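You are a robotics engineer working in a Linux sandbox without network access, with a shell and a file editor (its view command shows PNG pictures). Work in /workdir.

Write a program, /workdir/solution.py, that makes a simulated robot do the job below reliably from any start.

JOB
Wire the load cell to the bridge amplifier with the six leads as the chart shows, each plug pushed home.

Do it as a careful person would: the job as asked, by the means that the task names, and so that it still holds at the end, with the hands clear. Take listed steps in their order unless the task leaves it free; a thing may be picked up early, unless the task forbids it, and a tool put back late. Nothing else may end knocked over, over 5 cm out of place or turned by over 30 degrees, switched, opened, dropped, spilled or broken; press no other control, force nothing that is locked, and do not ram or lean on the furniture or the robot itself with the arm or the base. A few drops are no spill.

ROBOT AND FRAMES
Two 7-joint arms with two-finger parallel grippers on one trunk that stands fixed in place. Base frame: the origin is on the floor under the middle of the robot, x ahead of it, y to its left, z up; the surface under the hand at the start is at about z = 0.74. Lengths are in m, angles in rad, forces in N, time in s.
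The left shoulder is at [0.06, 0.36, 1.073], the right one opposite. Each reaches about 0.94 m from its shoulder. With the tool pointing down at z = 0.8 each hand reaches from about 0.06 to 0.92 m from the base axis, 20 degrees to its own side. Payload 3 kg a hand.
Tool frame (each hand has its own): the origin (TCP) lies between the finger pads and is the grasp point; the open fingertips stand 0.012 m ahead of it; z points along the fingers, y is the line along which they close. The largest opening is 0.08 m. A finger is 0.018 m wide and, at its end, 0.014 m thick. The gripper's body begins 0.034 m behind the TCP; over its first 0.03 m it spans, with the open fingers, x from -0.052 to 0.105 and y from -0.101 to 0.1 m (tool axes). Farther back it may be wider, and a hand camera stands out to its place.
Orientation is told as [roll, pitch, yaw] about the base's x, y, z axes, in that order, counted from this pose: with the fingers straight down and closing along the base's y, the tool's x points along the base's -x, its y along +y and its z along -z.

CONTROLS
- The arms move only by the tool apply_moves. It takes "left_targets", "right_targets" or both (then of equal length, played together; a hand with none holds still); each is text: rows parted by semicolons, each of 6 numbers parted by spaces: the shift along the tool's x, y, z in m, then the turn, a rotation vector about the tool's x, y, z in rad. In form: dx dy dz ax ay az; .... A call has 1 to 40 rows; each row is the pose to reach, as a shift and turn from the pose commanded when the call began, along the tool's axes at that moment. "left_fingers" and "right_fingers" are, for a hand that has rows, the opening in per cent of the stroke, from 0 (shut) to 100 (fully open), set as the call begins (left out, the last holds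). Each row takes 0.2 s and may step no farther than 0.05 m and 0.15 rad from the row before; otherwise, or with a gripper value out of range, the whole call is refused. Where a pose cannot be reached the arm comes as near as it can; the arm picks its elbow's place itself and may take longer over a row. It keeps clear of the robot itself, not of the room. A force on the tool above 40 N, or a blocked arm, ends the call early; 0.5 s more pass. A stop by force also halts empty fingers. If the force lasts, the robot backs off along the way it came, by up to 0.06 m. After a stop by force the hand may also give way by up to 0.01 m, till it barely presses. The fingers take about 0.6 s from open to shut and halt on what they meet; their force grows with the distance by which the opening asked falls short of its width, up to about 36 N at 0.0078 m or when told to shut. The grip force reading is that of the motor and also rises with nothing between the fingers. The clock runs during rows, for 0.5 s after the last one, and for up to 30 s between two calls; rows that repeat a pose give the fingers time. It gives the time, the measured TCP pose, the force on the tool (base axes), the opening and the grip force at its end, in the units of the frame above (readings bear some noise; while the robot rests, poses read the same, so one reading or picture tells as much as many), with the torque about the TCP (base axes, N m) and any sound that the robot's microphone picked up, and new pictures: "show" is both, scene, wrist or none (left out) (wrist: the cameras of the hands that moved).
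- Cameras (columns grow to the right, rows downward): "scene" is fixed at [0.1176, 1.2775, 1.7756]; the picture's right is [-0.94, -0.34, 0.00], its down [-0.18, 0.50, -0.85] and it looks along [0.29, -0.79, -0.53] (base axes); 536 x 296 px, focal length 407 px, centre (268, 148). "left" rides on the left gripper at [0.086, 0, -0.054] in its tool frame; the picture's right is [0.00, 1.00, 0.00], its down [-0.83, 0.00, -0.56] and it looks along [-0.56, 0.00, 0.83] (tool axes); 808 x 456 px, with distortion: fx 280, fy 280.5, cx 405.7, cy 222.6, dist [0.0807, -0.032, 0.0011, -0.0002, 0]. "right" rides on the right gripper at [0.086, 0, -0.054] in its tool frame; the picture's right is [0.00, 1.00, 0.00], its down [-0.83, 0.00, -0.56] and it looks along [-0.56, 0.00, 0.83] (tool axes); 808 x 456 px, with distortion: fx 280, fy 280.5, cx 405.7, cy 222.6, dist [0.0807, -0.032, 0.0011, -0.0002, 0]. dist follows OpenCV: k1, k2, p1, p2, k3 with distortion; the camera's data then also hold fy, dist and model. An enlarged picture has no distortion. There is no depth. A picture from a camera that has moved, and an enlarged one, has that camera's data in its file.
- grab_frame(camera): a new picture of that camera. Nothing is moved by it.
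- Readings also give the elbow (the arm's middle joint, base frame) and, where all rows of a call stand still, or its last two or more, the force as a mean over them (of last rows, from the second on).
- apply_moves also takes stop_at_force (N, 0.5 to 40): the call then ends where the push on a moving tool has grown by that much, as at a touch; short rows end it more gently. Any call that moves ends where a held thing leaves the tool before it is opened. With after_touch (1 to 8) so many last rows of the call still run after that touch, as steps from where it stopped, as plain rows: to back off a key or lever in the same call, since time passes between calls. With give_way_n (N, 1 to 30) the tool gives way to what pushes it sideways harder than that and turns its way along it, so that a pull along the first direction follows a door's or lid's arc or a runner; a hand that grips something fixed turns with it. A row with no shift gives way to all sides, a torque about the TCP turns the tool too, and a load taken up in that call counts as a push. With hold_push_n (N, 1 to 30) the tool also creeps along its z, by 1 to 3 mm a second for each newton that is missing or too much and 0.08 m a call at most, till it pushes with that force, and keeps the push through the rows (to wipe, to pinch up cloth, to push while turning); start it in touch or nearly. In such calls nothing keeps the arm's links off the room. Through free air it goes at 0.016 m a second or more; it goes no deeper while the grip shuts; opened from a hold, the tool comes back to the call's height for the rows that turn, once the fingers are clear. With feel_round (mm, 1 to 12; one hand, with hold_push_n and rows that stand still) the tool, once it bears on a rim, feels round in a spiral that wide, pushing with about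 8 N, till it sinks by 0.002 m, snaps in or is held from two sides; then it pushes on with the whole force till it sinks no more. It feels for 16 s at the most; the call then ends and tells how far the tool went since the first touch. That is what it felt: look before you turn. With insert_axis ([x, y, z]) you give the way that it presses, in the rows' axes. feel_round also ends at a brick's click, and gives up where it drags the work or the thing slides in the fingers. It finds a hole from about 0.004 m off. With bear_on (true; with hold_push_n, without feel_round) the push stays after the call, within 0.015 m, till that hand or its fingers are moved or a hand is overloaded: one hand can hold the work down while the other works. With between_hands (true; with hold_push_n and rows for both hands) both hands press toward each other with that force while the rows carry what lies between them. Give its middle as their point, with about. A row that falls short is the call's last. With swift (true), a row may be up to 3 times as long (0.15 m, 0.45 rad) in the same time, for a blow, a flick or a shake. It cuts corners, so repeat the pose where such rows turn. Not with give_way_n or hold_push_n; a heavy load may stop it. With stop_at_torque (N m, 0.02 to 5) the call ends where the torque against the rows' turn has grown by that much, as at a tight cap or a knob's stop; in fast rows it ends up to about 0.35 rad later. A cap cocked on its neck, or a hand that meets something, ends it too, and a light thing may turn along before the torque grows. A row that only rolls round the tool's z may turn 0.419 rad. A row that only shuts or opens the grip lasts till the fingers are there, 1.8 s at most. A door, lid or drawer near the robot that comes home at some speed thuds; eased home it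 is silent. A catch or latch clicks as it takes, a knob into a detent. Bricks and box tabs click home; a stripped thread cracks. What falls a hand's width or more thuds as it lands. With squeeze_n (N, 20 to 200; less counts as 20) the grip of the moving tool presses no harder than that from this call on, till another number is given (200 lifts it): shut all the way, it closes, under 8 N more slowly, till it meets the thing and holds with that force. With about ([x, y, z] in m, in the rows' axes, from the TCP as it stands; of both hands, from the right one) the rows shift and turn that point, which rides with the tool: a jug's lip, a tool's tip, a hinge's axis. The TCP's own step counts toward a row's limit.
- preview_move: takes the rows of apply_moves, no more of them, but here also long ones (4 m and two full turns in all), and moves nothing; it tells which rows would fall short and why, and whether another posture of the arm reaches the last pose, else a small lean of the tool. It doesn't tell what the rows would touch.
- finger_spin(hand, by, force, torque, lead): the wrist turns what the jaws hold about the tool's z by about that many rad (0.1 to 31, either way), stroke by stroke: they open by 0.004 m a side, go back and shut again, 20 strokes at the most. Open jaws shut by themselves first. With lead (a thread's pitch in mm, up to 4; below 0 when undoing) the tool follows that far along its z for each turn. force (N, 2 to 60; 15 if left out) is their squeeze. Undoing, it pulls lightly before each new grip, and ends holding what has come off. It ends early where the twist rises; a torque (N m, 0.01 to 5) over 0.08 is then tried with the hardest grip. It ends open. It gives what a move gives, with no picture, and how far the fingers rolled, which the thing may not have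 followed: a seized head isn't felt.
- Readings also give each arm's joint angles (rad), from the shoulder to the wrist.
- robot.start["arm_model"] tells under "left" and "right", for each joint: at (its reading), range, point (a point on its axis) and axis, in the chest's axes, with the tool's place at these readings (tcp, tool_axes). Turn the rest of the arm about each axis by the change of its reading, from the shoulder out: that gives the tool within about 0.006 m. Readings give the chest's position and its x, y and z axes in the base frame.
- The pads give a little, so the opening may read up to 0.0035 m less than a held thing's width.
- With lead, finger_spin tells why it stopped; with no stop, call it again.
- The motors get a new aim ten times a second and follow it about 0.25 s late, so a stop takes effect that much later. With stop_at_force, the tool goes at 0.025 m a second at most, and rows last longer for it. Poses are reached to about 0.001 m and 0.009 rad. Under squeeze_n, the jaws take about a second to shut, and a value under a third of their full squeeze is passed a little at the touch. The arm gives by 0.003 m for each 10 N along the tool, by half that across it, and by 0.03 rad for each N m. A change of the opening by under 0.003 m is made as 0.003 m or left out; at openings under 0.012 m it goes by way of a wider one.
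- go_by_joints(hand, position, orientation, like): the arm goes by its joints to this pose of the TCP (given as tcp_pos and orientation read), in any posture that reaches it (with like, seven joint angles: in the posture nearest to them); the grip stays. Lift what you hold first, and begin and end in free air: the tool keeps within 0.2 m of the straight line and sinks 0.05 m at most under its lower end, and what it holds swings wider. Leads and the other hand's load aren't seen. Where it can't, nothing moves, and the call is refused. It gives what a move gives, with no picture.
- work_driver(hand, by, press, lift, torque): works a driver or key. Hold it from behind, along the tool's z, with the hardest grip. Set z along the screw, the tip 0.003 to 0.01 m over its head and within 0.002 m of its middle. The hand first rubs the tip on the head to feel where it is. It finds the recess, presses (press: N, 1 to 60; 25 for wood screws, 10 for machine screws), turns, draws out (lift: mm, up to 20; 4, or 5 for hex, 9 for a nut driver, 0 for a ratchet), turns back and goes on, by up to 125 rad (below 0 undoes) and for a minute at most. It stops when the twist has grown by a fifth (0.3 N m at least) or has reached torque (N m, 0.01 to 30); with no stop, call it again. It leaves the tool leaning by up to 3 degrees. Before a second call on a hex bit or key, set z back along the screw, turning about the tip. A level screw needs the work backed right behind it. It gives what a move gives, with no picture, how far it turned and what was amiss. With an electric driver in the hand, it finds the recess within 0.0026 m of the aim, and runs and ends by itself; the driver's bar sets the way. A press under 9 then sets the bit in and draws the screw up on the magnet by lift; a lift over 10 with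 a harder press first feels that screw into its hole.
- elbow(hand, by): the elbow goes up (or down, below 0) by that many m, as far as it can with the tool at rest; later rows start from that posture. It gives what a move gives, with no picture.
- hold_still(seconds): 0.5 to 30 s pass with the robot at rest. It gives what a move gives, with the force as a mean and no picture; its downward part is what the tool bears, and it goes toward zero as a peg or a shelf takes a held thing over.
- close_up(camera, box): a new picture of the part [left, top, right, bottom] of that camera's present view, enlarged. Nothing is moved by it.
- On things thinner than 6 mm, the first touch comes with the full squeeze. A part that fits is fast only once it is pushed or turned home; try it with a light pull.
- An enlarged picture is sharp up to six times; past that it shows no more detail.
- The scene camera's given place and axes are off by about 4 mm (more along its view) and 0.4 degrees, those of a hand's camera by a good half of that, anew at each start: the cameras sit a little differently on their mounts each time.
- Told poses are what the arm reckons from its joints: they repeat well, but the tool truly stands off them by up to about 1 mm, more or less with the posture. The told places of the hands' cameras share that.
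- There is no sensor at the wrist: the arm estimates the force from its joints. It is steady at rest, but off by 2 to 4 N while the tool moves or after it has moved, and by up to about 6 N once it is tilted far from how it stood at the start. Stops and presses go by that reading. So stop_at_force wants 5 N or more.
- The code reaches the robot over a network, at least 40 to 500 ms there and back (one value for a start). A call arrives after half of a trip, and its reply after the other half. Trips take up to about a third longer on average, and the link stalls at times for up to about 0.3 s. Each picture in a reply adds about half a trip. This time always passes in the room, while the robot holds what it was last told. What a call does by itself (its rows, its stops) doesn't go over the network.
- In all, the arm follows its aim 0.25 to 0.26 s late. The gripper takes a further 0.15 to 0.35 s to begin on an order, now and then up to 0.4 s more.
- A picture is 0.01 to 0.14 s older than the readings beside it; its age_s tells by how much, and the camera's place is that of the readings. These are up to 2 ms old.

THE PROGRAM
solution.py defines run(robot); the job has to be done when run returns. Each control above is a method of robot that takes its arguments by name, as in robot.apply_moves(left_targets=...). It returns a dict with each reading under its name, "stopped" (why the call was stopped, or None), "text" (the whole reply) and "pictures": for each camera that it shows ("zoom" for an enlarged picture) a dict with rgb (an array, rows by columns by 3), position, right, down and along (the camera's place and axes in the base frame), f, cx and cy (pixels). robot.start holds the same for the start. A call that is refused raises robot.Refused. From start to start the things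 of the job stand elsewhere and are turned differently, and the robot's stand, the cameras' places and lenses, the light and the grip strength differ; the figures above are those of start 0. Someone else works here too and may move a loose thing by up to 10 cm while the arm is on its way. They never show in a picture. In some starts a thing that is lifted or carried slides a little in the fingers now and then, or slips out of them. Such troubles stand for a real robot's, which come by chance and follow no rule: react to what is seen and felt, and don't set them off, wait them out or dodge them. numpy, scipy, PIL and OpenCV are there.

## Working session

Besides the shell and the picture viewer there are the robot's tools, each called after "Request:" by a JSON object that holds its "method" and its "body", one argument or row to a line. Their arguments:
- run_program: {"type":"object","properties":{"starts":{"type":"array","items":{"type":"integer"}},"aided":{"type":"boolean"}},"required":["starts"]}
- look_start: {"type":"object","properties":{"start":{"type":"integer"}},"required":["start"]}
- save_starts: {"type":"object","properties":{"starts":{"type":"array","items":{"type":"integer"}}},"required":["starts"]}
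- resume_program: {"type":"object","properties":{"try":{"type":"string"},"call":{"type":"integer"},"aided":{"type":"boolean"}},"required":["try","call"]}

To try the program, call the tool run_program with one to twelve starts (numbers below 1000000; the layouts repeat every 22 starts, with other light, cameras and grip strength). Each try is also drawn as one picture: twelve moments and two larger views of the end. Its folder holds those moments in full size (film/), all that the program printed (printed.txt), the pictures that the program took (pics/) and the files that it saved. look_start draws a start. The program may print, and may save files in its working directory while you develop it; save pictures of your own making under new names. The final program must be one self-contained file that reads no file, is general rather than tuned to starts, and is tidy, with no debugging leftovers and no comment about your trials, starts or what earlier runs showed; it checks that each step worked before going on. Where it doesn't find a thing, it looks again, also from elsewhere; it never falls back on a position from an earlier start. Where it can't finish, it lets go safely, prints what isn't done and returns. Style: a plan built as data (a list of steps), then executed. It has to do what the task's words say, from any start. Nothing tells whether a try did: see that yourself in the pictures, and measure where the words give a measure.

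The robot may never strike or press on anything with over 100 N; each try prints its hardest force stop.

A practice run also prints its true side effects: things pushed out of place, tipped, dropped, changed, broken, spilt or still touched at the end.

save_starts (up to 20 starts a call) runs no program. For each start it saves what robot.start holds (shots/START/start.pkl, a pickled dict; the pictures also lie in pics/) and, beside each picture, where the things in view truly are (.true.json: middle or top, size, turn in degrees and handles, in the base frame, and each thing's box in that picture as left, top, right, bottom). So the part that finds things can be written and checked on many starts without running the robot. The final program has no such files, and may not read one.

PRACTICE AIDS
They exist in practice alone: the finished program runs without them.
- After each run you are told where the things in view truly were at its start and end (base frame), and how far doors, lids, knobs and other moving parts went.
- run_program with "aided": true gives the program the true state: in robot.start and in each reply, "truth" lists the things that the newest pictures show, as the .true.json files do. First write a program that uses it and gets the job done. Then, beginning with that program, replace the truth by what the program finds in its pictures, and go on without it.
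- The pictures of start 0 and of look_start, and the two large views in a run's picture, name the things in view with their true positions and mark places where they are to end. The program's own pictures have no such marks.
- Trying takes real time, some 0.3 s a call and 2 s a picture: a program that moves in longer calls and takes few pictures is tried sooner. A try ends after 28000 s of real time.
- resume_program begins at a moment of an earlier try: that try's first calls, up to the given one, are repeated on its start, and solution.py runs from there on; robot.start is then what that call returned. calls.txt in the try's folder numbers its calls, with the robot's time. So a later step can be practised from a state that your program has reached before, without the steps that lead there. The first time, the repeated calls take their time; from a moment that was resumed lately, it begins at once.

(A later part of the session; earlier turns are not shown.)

```bash
cd /workdir && ls && wc -l src/*.py && cat mk.sh
```

```text
__pycache__
aimerr.py
bt.py
build.py
dev.py
devres.py
devtail.py
ed.py
firsts.py
held_data.py
hlist.py
hside.py
hv2.py
hview.py
jt.py
kin.py
land.py
lib0.py
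mk.sh
mont.py
ov.py
ov2.py
ov3.py
pics
pushes.py
runs
sheet.py
shots
solution.py
src
src_v1
src_v2
src_v3
src_v4
src_v5
start0
sv
t_brace.py
t_case.py
t_exp.py
t_feed.py
t_free.py
t_law.py
t_pull.py
t_push.py
t_roll.py
tgap.py
tw.py
util.py
view
   52 src/10_head.py
   98 src/20_picture.py
  146 src/30_box.py
  168 src/40_leads.py
  131 src/50_hands.py
  262 src/60_grips.py
   68 src/65_held.py
  120 src/68_plugging.py
  436 src/70_job.py
 1481 total
#!/bin/sh
# dev build: src + optional experiment + logging tail
cd /workdir; cat src/*.py $1 devtail.py > solution.py; python -m py_compile solution.py
```

```bash
cd /workdir && cat src/10_head.py src/20_picture.py src/30_box.py
```

```text
"""Wire the load cell to the bridge amplifier with the six leads of the hook-up chart."""

from dataclasses import dataclass, replace

import cv2
import numpy as np
from scipy import ndimage
from scipy.optimize import least_squares
from scipy.sparse.csgraph import shortest_path
from scipy.spatial.transform import Rotation

# The hook-up chart (load cell socket, lead, amplifier socket) and the panels' labels from left to right.
CHART = [("1", "red", "EXC+"), ("2", "blue", "SEN+"), ("3", "green", "SIG+"),
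         ("4", "white", "SIG-"), ("5", "yellow", "SEN-"), ("6", "black", "EXC-")]
LABELS = {"cell": ["1", "2", "3", "4", "5", "6"],
          "amplifier": ["EXC+", "EXC-", "SEN+", "SEN-", "SIG+", "SIG-"]}
COLOURS = [colour for _, colour, _ in CHART]

# Sizes of the things, in m.
BENCH = 0.74
BOX_WIDTH, BOX_DEPTH = 0.236, 0.10
BOX_HEIGHT = {"cell": 0.083, "amplifier": 0.107}
SOCKET_PITCH, SOCKET_HEIGHT, SOCKET_RADIUS = 0.037, 0.040, 0.0093
PIN, BODY, SLEEVE = 0.013, 0.030, 0.008
PLUG_RADIUS, CORD_LENGTH = 0.006, 0.45

HANDS = ("left", "right")
UP = np.array([0.0, 0.0, 1.0])
FINGERS_DOWN = np.diag([-1.0, 1.0, -1.0])
CAMERA_MOUNT = np.array([0.0857, 0.0, -0.0547])
CAMERA_AXES = np.array([[0.0, 1.0, 0.0], [-0.8268, 0.0, -0.5624], [-0.5624, 0.0, 0.8268]])
STROKE = 0.08
rad = np.radians


def unit(v):
    return np.asarray(v, float) / np.linalg.norm(v)


def heading(yaw):
    return np.array([np.cos(yaw), np.sin(yaw), 0.0])


def wrap(angle):
    return (angle + np.pi) % (2 * np.pi) - np.pi


def attitude(yaw, tilt=0.0, roll=0.0):
    """Tool axes with the camera trailing the heading `yaw` and the fingers swung ahead by `tilt`."""
    return Rotation.from_euler("yxz", [-tilt, roll, yaw]).as_matrix() @ FINGERS_DOWN


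# ---------------------------------------------------------------- pictures

class Picture:
    """A camera picture with the geometry that ties it to the base frame."""

    def __init__(self, data, error=np.zeros(6), tool=np.eye(3)):
        """`error` is the camera's shift and turn on its mount, along the axes `tool`."""
        self.rgb = np.asarray(data["rgb"], np.float32)
        self.axes = Rotation.from_rotvec(tool @ error[3:]).apply([data["right"], data["down"], data["along"]])
        self.position = np.asarray(data["position"], float) + tool @ error[:3]
        self.hidden = np.zeros(self.rgb.shape[:2], np.uint8)
        self.f = np.array([data["f"], data.get("fy") or data["f"]], float)
        self.centre = np.array([data["cx"], data["cy"]], float)
        self.dist = np.zeros(5) if data.get("dist") is None else np.asarray(data["dist"], float)
        self.size = np.array(self.rgb.shape[1::-1])

    def pixels(self, points):
        """Pixel of each point; points that the lens cannot see fall far outside the picture."""
        local = (np.asarray(points, float) - self.position) @ self.axes.T
        depth = np.maximum(local[..., 2], 1e-4)
        x, y = local[..., 0] / depth, local[..., 1] / depth
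        r2 = x * x + y * y
        if self.dist.any():
            k1, k2, p1, p2, k3 = self.dist
            gain = 1 + r2 * (k1 + r2 * (k2 + r2 * k3))
            x, y = (x * gain + 2 * p1 * x * y + p2 * (r2 + 2 * x * x),
                    y * gain + p1 * (r2 + 2 * y * y) + 2 * p2 * x * y)
        return np.where((r2 < 3.0)[..., None], np.stack([x, y], -1) * self.f + self.centre, -1e4)

    def rays(self, pixels):
        matrix = np.array([[self.f[0], 0, self.centre[0]], [0, self.f[1], self.centre[1]], [0, 0, 1]])
        flat = cv2.undistortPointsIter(np.asarray(pixels, float).reshape(-1, 1, 2), matrix, self.dist,
                                       None, None, (3, 30, 1e-9)).reshape(-1, 2)
        return np.c_[flat, np.ones(len(flat))] @ self.axes

    def slide(self, points, origin, normal):
        """The points moved along their lines of sight into a plane."""
        sight = np.asarray(points, float) - self.position
        return self.position + sight * ((origin - self.position) @ normal / (sight @ normal))[..., None]

    def shows(self, points, margin=1):
        pixels = self.pixels(points)
        return ((pixels >= margin) & (pixels <= self.size - 1 - margin)).all(-1)

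    def sample(self, points, layer=None):
        """Colours (or values of `layer`) at a two-dimensional array of points; 0 outside the picture."""
        return cv2.remap(self.rgb if layer is None else layer, self.pixels(points).astype(np.float32),
                         None, cv2.INTER_LINEAR)

    def hide(self, corners):
        """Mark what lies behind the convex body with these corners as not seen."""
        blend = np.linspace(0, 1, 9)[:, None, None, None]
        pixels = self.pixels(corners[:, None] * blend + corners[None, :] * (1 - blend)).reshape(-1, 2)
        pixels = pixels[pixels[:, 0] > -9e3]
        if len(pixels) > 2:
            cv2.fillConvexPoly(self.hidden, cv2.convexHull(pixels.round().astype(np.int32)), 1)


def corners(low, high):
    return np.array([[x, y, z] for x in (low[0], high[0]) for y in (low[1], high[1]) for z in (low[2], high[2])])


def tool_pose(data):
    """Place and axes of the tool whose camera took this (not enlarged) picture."""
    axes = np.array([data["right"], data["down"], data["along"]]).T @ CAMERA_AXES
    return np.asarray(data["position"]) - axes @ CAMERA_MOUNT, axes


def mount_error(data, opening):
    """How a hand camera sits on its mount, from where it sees the edges of the finger pads."""
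    picture, (place, axes) = Picture(data), tool_pose(data)
    shade = np.log(cv2.GaussianBlur(picture.rgb.mean(-1), (0, 0), 0.7) + 10)
    offsets = np.arange(-21, 21.1, 0.25)
    shifts = np.stack(np.meshgrid(offsets, offsets), -1).reshape(-1, 1, 2)
    run = np.linspace(0.001, 0.013, 20)[:, None]
    marks, seen = [], []
    for side in (1, -1):
        corner = np.array([0.009, side * (opening / 2 + 0.0093), -0.0056])
        edges = np.r_[corner + run * [0, 0, 1], corner - [0, side * 0.001, 0] - run * [1, 0, 0]]
        finger, pad = (cv2.remap(shade, (picture.pixels(place + (edges + [0, side * d, 0]) @ axes.T) + shifts)
                                 .astype(np.float32), None, cv2.INTER_LINEAR) for d in (0.0007, -0.0007))
        score = np.sqrt((finger - pad).reshape(len(shifts), 2, -1).mean(-1).clip(0).prod(-1))
        marks.append(place + axes @ corner)
        seen.append(picture.pixels(marks[-1]) + np.average(shifts[:, 0], 0, (score - 0.85 * score.max()).clip(1e-12)))

    def residuals(error):
        return np.r_[(Picture(data, error, axes).pixels(marks) - seen).ravel() / 0.25, error[:3] / 0.002, error[3:] / 0.004]

    return least_squares(residuals, np.zeros(6), x_scale=0.001).x


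def peaks(score, least, spacing):
    """Row and column of the local maxima over `least`, the highest first."""
    top = cv2.dilate(score, np.ones((spacing, spacing), np.uint8))
    found = np.argwhere((score >= top) & (score > least))
    return found[np.argsort(-score[found[:, 0], found[:, 1]])]


# ---------------------------------------------------------------- the two instruments

SOCKET_OFFSETS = (2.5 - np.arange(6)) * SOCKET_PITCH


@dataclass
class Box:
    """An instrument, placed by the middle of its socket row; `yaw` is the heading into its panel.

    `rings` counts the sockets by which it was placed, and `filled` holds those in which a plug stands.
    """
    name: str
    middle: np.ndarray
    yaw: float
    slope: float = 0.0
    rings: int = 0
    filled: frozenset = frozenset()

    @property
    def inward(self):
        return heading(self.yaw)

    @property
    def leftward(self):
        return heading(self.yaw + np.pi / 2)

    def at(self, inward, leftward, height):
        """A point given from the foot of the panel's middle."""
        foot = np.array([self.middle[0], self.middle[1], BENCH])
        return foot + inward * self.inward + leftward * self.leftward + height * UP

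    def world(self, points):
        return self.at(0, 0, 0) + np.asarray(points) @ np.array([self.inward, self.leftward, UP])

    def local(self, points):
        return (np.asarray(points) - self.at(0, 0, 0)) @ np.array([self.inward, self.leftward, UP]).T

    def sockets(self):
        return self.middle + SOCKET_OFFSETS[:, None] * (self.leftward + self.slope * UP)

    def blocks(self):
        """Low and high corners, in the box's frame, of the blocks that it is made of."""
        case = ([0, -BOX_WIDTH / 2, 0], [BOX_DEPTH, BOX_WIDTH / 2, BOX_HEIGHT[self.name]])
        plugs = [np.array([[-BODY - SLEEVE, -0.007, -0.007], [0, 0.007, 0.006]]) + [0, SOCKET_OFFSETS[index], SOCKET_HEIGHT]
                 for index in self.filled]
        if self.name == "cell":
            return np.array([case, ([0.037, -0.06, 0], [0.063, 0.09, 0.12]), ([0.02, -0.075, 0], [0.08, -0.013, 0.122]), *plugs])
        return np.array([case, ([-0.013, -0.104, 0.074], [0, -0.082, 0.098]), *plugs])

    def distance(self, points):
        local = self.local(points)
        return np.min([np.linalg.norm(np.maximum(low - local, local - high).clip(0), axis=-1) for low, high in self.blocks()], 0)


def socket_template(name, step):
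    offsets = np.arange(-0.012, 0.01201, step)
    radius = np.hypot(*np.meshgrid(offsets, offsets))
    disc, panel = (1.0, 0.25) if name == "cell" else (0.5, 1.0)
    shade = np.select([radius < 0.0023, radius < SOCKET_RADIUS - 0.0008, radius < SOCKET_RADIUS], [0.2, disc, 0.15], panel)
    return cv2.GaussianBlur(shade.astype(np.float32), (0, 0), 1.0)


def find_box(picture, name):
    """Search a picture for a whole row of six sockets of this instrument."""
    step, level = 0.001, np.array([0, 0, BENCH + SOCKET_HEIGHT])
    template = socket_template(name, step)
    ys, zs = np.arange(-0.6, 0.6, step), level[2] + np.arange(-0.024, 0.0241, step)
    spots = []
    for x in np.arange(0.60, 0.98, 0.015):
        grid = np.stack(np.broadcast_arrays(x, ys[None, :], zs[:, None]), -1)
        strip = picture.sample(grid)
        score = cv2.matchTemplate(strip[..., :2].mean(-1), template, cv2.TM_CCOEFF_NORMED)
        for row, column in peaks(score, 0.55, 15):
            patch = strip[row:row + len(template), column:column + len(template)]
            panel = np.median(patch[:, [0, -1]].reshape(-1, 3), axis=0)
            if patch.sum(-1).min() > 0 and (panel[2] > 1.4 * panel[0]) == (name == "cell"):
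                spot = grid[row + len(template) // 2, column + len(template) // 2]
                spots.append([*picture.slide(spot, level, UP), score[row, column]])
    if len(spots) < 6:
        return None
    spots = np.array(spots)
    apart = np.linalg.norm(spots[:, None, :3] - spots[None, :, :3], axis=-1)
    spots = spots[~((apart < 0.012) & (spots[None, :, 3] > spots[:, None, 3])).any(1)]
    best, best_score = None, 3.0
    for first in spots[:, :3]:
        for last in spots[:, :3]:
            span = first - last
            if abs(np.linalg.norm(span) / (5 * SOCKET_PITCH) - 1) > 0.09 or span[1] < 1.5 * abs(span[0]):
                continue
            miss = np.linalg.norm(np.linspace(first, last, 6)[:, None] - spots[None, :, :3], axis=-1)
            score = np.where(miss < 0.004, spots[:, 3], 0).max(1).sum()
            if score > best_score:
                scale = 5 * SOCKET_PITCH / np.linalg.norm(span)
                middle = picture.position + ((first + last) / 2 - picture.position) * scale
                best, best_score = Box(name, middle, np.arctan2(-span[0], span[1])), score
    return best


def vacant(picture, box, index):
    """Whether the picture plainly shows this socket with no plug in it."""
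    offsets = np.arange(-9, 10) * 0.001
    patch = picture.sample(box.sockets()[index] + offsets[None, :, None] * box.leftward + offsets[:, None, None] * UP)
    return cv2.matchTemplate(patch[..., :2].mean(-1), socket_template(box.name, 0.001)[5:-5, 5:-5], cv2.TM_CCOEFF_NORMED).max() > 0.67


def find_ring(picture, box, guess, reach):
    """Middle of the socket ring near `guess` on the panel, or None; a plug may hide a part of it."""
    step = 0.00025
    offsets = np.arange(-reach - 0.012, reach + 0.012, step)
    grid = guess + offsets[None, :, None] * box.leftward + offsets[:, None, None] * UP
    if not picture.shows(guess + 0.011 * np.array([box.leftward, -box.leftward, UP, -UP])).all():
        return None
    colour = np.log(cv2.GaussianBlur(picture.sample(grid), (0, 0), 1.2) + 8)
    panel = colour[..., 2] - colour[..., 0] if box.name == "cell" else colour.mean(-1)
    slope = np.stack(np.gradient(panel)[::-1], -1)
    slope /= np.linalg.norm(slope, axis=-1, keepdims=True) + 0.02
    span = np.arange(-44, 45) * step
    outward = np.stack(np.meshgrid(span, span), -1)
    radius = np.linalg.norm(outward, axis=-1, keepdims=True) + 1e-9
    weight = np.exp(-0.5 * ((radius - SOCKET_RADIUS) / 0.0003) ** 2)
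    score = cv2.matchTemplate(slope.astype(np.float32), (outward / radius * weight / weight.sum()).astype(np.float32),
                              cv2.TM_CCORR)
    if score.max() < 0.3:
        return None
    row, column = ndimage.center_of_mass(np.maximum(score - 0.85 * score.max(), 0))
    return guess + (offsets[44] + column * step) * box.leftward + (offsets[44] + row * step) * UP


def fit_box(box, picture, reach=0.006):
    """The box's place fitted to the socket rings that the picture shows near it, or None."""
    rings = {index: ring for index, socket in enumerate(box.sockets()) if (ring := find_ring(picture, box, socket, reach)) is not None}
    if len(rings) < 3:
        return None

    def misses(x):
        sockets = Box(box.name, x[:3], x[3], x[4]).sockets()
        return np.array([np.cross(unit(ring - picture.position), sockets[index] - picture.position) for index, ring in rings.items()])

    def residuals(x):
        return np.r_[misses(x).ravel() / 0.0002, (x[2] - BENCH - SOCKET_HEIGHT) / 0.001, x[4] / 0.003]

    x = least_squares(residuals, np.r_[box.middle, box.yaw, box.slope], loss="soft_l1", x_scale=0.001).x
    fitting = int((np.linalg.norm(misses(x), axis=1) < 0.001).sum())
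    return Box(box.name, x[:3], x[3], x[4], fitting) if fitting >= 3 else None
```

```bash
cd /workdir && cat src/40_leads.py src/50_hands.py
```

```text
# ---------------------------------------------------------------- leads on the bench

# Brightness, red over green and blue over green of each lead, as logarithms of its ratio to the mat.
TINTS = {"red": (-0.45, 1.1, 0.0), "blue": (-0.5, -0.3, 0.58), "green": (-0.45, -0.6, -0.43),
         "white": (0.45, 0.13, 0.06), "yellow": (-0.2, 0.3, -1.05), "black": (-1.0, 0.11, 0.05)}


@dataclass
class Plug:
    """A plug lying on the bench: the middle of its body and the heading of its pin."""
    colour: str
    centre: np.ndarray
    yaw: float
    score: float

    def at(self, ahead):
        return self.centre + ahead * heading(self.yaw)


def distinct(plugs):
    """The plugs from the plainest on, without those that were found twice."""
    kept = []
    for plug in sorted(plugs, key=lambda plug: -plug.score):
        if all(min(np.linalg.norm(plug.centre - other.at(d)) for d in (-0.02, -0.01, 0, 0.01)) > 0.009 for other in kept):
            kept.append(plug)
    return kept


def colour_shares(rgb, mat):
    """For each lead, how much of its colour (0 to 1) the pixels have."""
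    ratio = np.log(rgb + 4) - np.log(mat + 4)
    weight = np.array([0.5, 1.0, 1.0], np.float32)
    tint = np.stack([ratio.mean(-1), ratio[..., 0] - ratio[..., 1], ratio[..., 2] - ratio[..., 1]], -1) * weight
    known = np.array(list(TINTS.values()), np.float32) * weight
    length = np.linalg.norm(known, axis=1)
    along = tint @ (known.T / length)
    across = np.sqrt(((tint ** 2).sum(-1, keepdims=True) - along ** 2).clip(0))
    share = np.where((along == along.max(-1, keepdims=True)) & (across < 0.7 * along + 0.05), along / length, 0)
    shares = dict(zip(TINTS, np.moveaxis(share, -1, 0)))
    shares["black"] = (shares["black"] - 0.25) / 0.65
    return {colour: np.ascontiguousarray(share.clip(0, 1), np.float32) for colour, share in shares.items()}


def wider_than(mask, cells):
    disc = cv2.getStructuringElement(cv2.MORPH_ELLIPSE, (cells, cells))
    return cv2.morphologyEx(mask.astype(np.uint8), cv2.MORPH_OPEN, disc) > 0


class Plan:
    """A picture redrawn as a plan of a part of the bench, split into the colours of the leads."""

    def __init__(self, picture, centre, reach, step):
        self.eye, self.step = picture.position, step
        self.origin = np.asarray(centre[:2]) - reach
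        counts = np.round(np.broadcast_to(2 * np.asarray(reach) / step, 2)).astype(int)
        x, y = (self.origin[i] + step * np.arange(counts[i]) for i in (0, 1))
        self.grid = np.stack(np.broadcast_arrays(x[:, None], y[None, :], BENCH + PLUG_RADIUS), -1)
        self.rgb = picture.sample(self.grid)
        self.seen = picture.sample(self.grid, (1 - picture.hidden).astype(np.float32)) > 0.99
        self.slant = np.linalg.norm(self.grid[..., :2] - self.eye[:2], axis=-1) / (self.eye[2] - BENCH)
        self.seen &= self.slant < 1.6
        mat, bulky = self.background()
        self.seen &= ~bulky
        self.shares = {colour: share * self.seen for colour, share in colour_shares(self.rgb, mat).items()}

    def background(self):
        """The colour that the bare mat has all over the plan, and where things bulkier than a lead cover it."""
        stride = max(1, round(0.003 / self.step))
        size = self.rgb.shape[1::-1]
        coarse = cv2.resize(self.rgb, None, fx=1 / stride, fy=1 / stride, interpolation=cv2.INTER_AREA)
        seen = cv2.resize(self.seen.astype(np.float32), coarse.shape[1::-1], interpolation=cv2.INTER_AREA) > 0.99
        ratio = np.log(coarse + 4) - np.log(np.median(coarse[seen], axis=0) + 4 if seen.any() else 1)
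        bare = seen & (np.ptp(ratio, axis=-1) < 0.09) & (abs(ratio.mean(-1)) < 0.7)
        nearest = ndimage.distance_transform_edt(~bare, return_distances=False, return_indices=True)
        smooth = cv2.medianBlur(coarse[tuple(nearest)].astype(np.uint8), 15).astype(np.float32)
        bulky = ndimage.binary_propagation(wider_than(~bare, 13), mask=wider_than(~bare, 7))
        return cv2.resize(smooth, size), cv2.resize(bulky.astype(np.uint8), size) > 0

    def sample(self, layer, points):
        cells = (np.asarray(points)[..., :2] - self.origin) / self.step
        return ndimage.map_coordinates(layer, np.moveaxis(cells, -1, 0), order=1, output=np.float32)

    def outline_score(self, colour, poses):
        """How well the outline of a plug's body fits the colour at each pose (x, y, yaw)."""
        poses = np.atleast_2d(poses)
        ahead = np.stack([np.cos(poses[:, 2]), np.sin(poses[:, 2])], -1)[:, None]
        aside = ahead[..., ::-1] * [-1, 1]
        lean = (poses[:, None, :2] - self.eye[:2]) / (self.eye[2] - BENCH - PLUG_RADIUS)
        lean_ahead, lean_aside = ((lean * axis).sum(-1, keepdims=True) for axis in (ahead, aside))
        stretch = np.hypot(1, lean_aside)
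        flank = PLUG_RADIUS * (stretch * aside + lean_ahead * lean_aside / stretch * ahead)
        run = np.linspace(-0.4, 0.4, 9)[:, None] * BODY * ahead
        arc = np.linspace(-0.8, 0.8, 4)[:, None]
        cap = BODY / 2 * ahead + PLUG_RADIUS * (np.sin(arc) * aside + np.cos(arc) * np.sign(lean_ahead) * lean)
        edge = np.concatenate([run + flank, run - flank, cap, -cap[:, [0, 3, 0, 3]]], 1) + poses[:, None, :2]
        out = np.concatenate([np.repeat(way, n, 1) for way, n in ((aside, 9), (-aside, 9), (ahead, 4), (-ahead, 4))], 1)
        gaps = np.array([0.6, 1.3])[:, None, None, None] * (0.001 + self.step)
        contrast = self.sample(self.shares[colour], edge - gaps * out) - self.sample(self.shares[colour], edge + gaps * out)
        contrast = contrast.mean(0)
        sides = np.stack([contrast[:, :9].mean(1), contrast[:, 9:18].mean(1)])
        return 0.35 * sides.min(0) + 0.35 * sides.mean(0) + 0.3 * contrast[:, 18:].mean(1)

    def best_outline(self, colour, poses):
        nudges = np.stack(np.meshgrid(*[[-1, 0, 1]] * 3), -1).reshape(-1, 3) * [0.001, 0.001, 0.06]
        for scale in (1, 1, 0.5, 0.5, 0.25, 0.25, 0.12):
            scores = self.outline_score(colour, poses)
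            x, y, yaw = poses[scores.argmax()]
            poses = np.array([x, y, yaw]) + scale * nudges
        return Plug(colour, np.array([x, y, BENCH + PLUG_RADIUS]) + 0.0005 * heading(yaw), wrap(yaw), scores.max())

    def tail(self, colour, centre, yaw):
        """How plainly a sleeve and a cord leave the body towards `yaw`."""
        run = np.linspace(0.004, 0.034, 16)[:, None, None]
        bend = np.linspace(-12, 12, 25)[:, None] * run ** 2
        points = centre + (BODY / 2 + run) * heading(yaw) + bend * heading(yaw + np.pi / 2)
        return self.sample(self.shares[colour], points).mean(0).max()

    def plugs(self, colour):
        """The plugs of this colour that the plan shows, the plainest first."""
        size = round(0.010 / self.step) | 1
        around = np.stack(np.meshgrid(np.linspace(-0.009, 0.009, 7), [-0.002, 0, 0.002],
                                      np.arange(0, 2 * np.pi, rad(10))), -1).reshape(-1, 3)
        ahead, aside, yaw = around.T
        around = np.stack([ahead * np.cos(yaw) - aside * np.sin(yaw), ahead * np.sin(yaw) + aside * np.cos(yaw), yaw], -1)
        found = []
        for row, column in peaks(cv2.blur(self.shares[colour], (size, size)), 0.4, 2 * size + 1)[:40]:
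            plug = self.best_outline(colour, around + self.grid[row, column] * [1, 1, 0])
            before, behind = (self.tail(colour, plug.centre, plug.yaw + turn) for turn in (0, np.pi))
            if before > behind:
                plug = self.best_outline(colour, np.array([[*plug.at(d)[:2], plug.yaw + np.pi] for d in np.linspace(-0.005, 0.005, 11)]))
            if plug.score > 0.25 and max(before, behind) > 0.15:
                found.append(plug)
        return distinct(found)


class Survey:
    """What several plans of the whole bench show together."""

    def __init__(self, plans):
        self.plans, self.grid, self.step, self.sample = plans, plans[0].grid, plans[0].step, plans[0].sample
        best = np.argmin([np.where(plan.seen, plan.slant, np.inf) for plan in plans], 0)
        self.seen = np.any([plan.seen for plan in plans], 0)
        self.shares = {colour: np.choose(best, [plan.shares[colour] for plan in plans]) for colour in COLOURS}

    def plugs(self, colour):
        return distinct([plug for plan in self.plans for plug in plan.plugs(colour)])

    def clutter(self, but=None):
        return np.max([share for colour, share in self.shares.items() if colour != but], 0)

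    def cord(self, colour):
        """Points along a lead's cord, and the cord's heading at each."""
        share = cv2.GaussianBlur(self.shares[colour], (0, 0), 0.002 / self.step)
        dx, dy = np.gradient(share)
        (dxx, dxy), dyy = np.gradient(dx), np.gradient(dy, axis=1)
        cells = np.argwhere((share > 0.15) & (share > 0.93 * cv2.dilate(share, np.ones((3, 3), np.uint8))))
        _, picked = np.unique(cells // round(0.007 / self.step), axis=0, return_index=True)
        cells = tuple(cells[picked].T)
        return self.grid[cells], 0.5 * np.arctan2(2 * dxy[cells], dxx[cells] - dyy[cells])


def along_cord(start, points):
    """The way from `start` to each point by short hops between points."""
    chain = np.r_[[start], points]
    hops = np.linalg.norm(chain[:, None] - chain[None], axis=-1)
    return shortest_path(np.where(hops < 0.022, hops, 0), indices=0)[1:]


# ---------------------------------------------------------------- the robot

SIDE = {"left": 1, "right": -1}
OTHER = {"left": "right", "right": "left"}


class Setback(Exception):
    """A step did not work out, and may be tried again."""


def pose(place, yaw=0.0, tilt=0.0, roll=0.0):
    return np.array([*place, yaw, tilt, roll], float)


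def shifted(start, shift):
    return start + np.r_[shift, 0, 0, 0]


def camera_pose(place, yaw, tilt):
    """The tool's pose that brings its camera to a place."""
    return pose(place - attitude(yaw, tilt) @ CAMERA_MOUNT, yaw, tilt)


class Hands:
    """Moves and pictures. A pose is x, y, z, yaw, tilt and roll; the yaw counts the wrist's whole turn."""

    def __init__(self, robot):
        self.robot, self.reply, self.heard = robot, robot.start, ""
        chest = np.array(robot.start["chest position"])
        self.shoulder = {hand: chest + robot.start["arm_model"][hand]["point"][0] for hand in HANDS}
        self.mount = {hand: mount_error(robot.start["pictures"][hand], self.opening(hand)) for hand in HANDS}

    def opening(self, hand):
        return self.reply[hand + "_grip_width"]

    def holds(self, hand):
        return 0.001 < self.opening(hand) < 0.014

    def twisted(self, hand):
        return abs(self.reply[hand + "_joint angles"][2]) > 0.7

    def force(self, hand):
        return np.array(self.reply[hand + "_wrist_force"])

    def bearing(self, hand, place):
        return np.arctan2(*(place[:2] - self.shoulder[hand][:2])[::-1])

    def pose(self, hand):
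        place = np.array(self.reply[hand + "_tcp_pos"])
        tilt, roll, yaw = Rotation.from_euler("xyz", self.reply[hand + "_orientation"]).as_euler("yxz")
        wrist = self.bearing(hand, place) + SIDE[hand] * self.reply[hand + "_joint angles"][6]
        return pose(place, wrist + wrap(yaw - wrist), -tilt, roll)

    def unwound(self, hand, target):
        """The same pose with its yaw counted from the middle of the wrist's range."""
        middle = self.bearing(hand, target) - SIDE[hand] * rad(45)
        return pose(target[:3], middle + wrap(target[3] - middle), *target[4:])

    def slack(self, hand, target):
        """How far the arm is from being stretched out at this pose."""
        axis = attitude(*target[3:])[:, 2]
        arm = target[:3] - 0.207 * axis - self.shoulder[hand]
        return 0.7194 - np.hypot(np.linalg.norm(np.cross(arm, axis)) - 0.088, arm @ axis)

    @staticmethod
    def rows(start, poses):
        axes = attitude(*start[3:])
        steps = [np.r_[(p[:3] - start[:3]) @ axes, Rotation.from_matrix(axes.T @ attitude(*p[3:])).as_rotvec()] for p in poses]
        return "; ".join(" ".join(f"{value:.5f}" for value in step) for step in steps)

    @staticmethod
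    def path(start, waypoints, speed):
        poses = []
        for first, last in zip([start, *waypoints], waypoints):
            count = max(np.linalg.norm(last[:3] - first[:3]) / (0.2 * speed), np.linalg.norm(last[3:] - first[3:]) / 0.13, 1)
            poses.extend(np.linspace(first, last, int(np.ceil(count)) + 1)[1:])
        return poses

    def call(self, control, **arguments):
        self.reply = getattr(self.robot, control)(**arguments)
        self.heard += "".join(line for line in self.reply["text"].splitlines() if line.startswith("heard"))

    def move_both(self, routes, speed=0.22, opening=None, **options):
        """Take each hand through its waypoints; tells whether nothing stopped them."""
        starts = {hand: self.pose(hand) for hand in routes}
        paths = {hand: self.path(starts[hand], route or [starts[hand]], speed) for hand, route in routes.items()}
        count = max(map(len, paths.values()))
        for first in range(0, count, 40):
            for hand, path in paths.items():
                poses = (path + [path[-1]] * (count - len(path)))[first:first + 40]
                options[hand + "_targets"] = self.rows(starts[hand], poses)
                starts[hand] = poses[-1]
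                if opening is not None:
                    options[hand + "_fingers"] = 100 * opening / STROKE
            self.call("apply_moves", **options)
            if self.reply["stopped"]:
                return False
        return True

    def move(self, hand, *waypoints, **options):
        return self.move_both({hand: waypoints}, **options)

    def untwist(self, hand, place):
        """Go to a place, fingers down, in the posture that the arm began in."""
        self.call("go_by_joints", hand=hand, position=place.tolist(), orientation=[0, 0, 0],
                  like=self.robot.start[hand + "_joint angles"])

    def picture(self, hand, around=None):
        """A picture by this hand's camera, enlarged to the points `around` if there are any."""
        if around is None:
            data = self.robot.grab_frame(camera=hand)["pictures"][hand]
        else:
            data = self.robot.close_up(camera=hand, box=self.frame(hand, around))["pictures"]["zoom"]
        place, axes = self.pose(hand)[:3], attitude(*self.pose(hand)[3:])
        picture = Picture({**data, "position": place + axes @ CAMERA_MOUNT}, self.mount[hand], axes)
        for side in (1, -1):
            finger = np.r_[corners([-0.01, -0.001, -0.006], [0.01, 0.016, 0.012]), corners([-0.012, 0, -0.04], [0.012, 0.028, -0.02])]
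            picture.hide(place + (finger + [0, self.opening(hand) / 2, 0]) * [1, side, 1] @ axes.T)
        return picture

    def frame(self, hand, points):
        """The box round these points in the present view of a hand's camera."""
        place, axes = self.pose(hand)[:3], attitude(*self.pose(hand)[3:])
        right, down, along = CAMERA_AXES @ axes.T
        view = Picture({**self.robot.start["pictures"][hand], "position": place + axes @ CAMERA_MOUNT,
                        "right": right, "down": down, "along": along})
        pixels = view.pixels(points)
        pixels = pixels[pixels[:, 0] > -9e3].clip(0, view.size - 1)
        return [int(value) for value in (*pixels.min(0), *pixels.max(0))]
```

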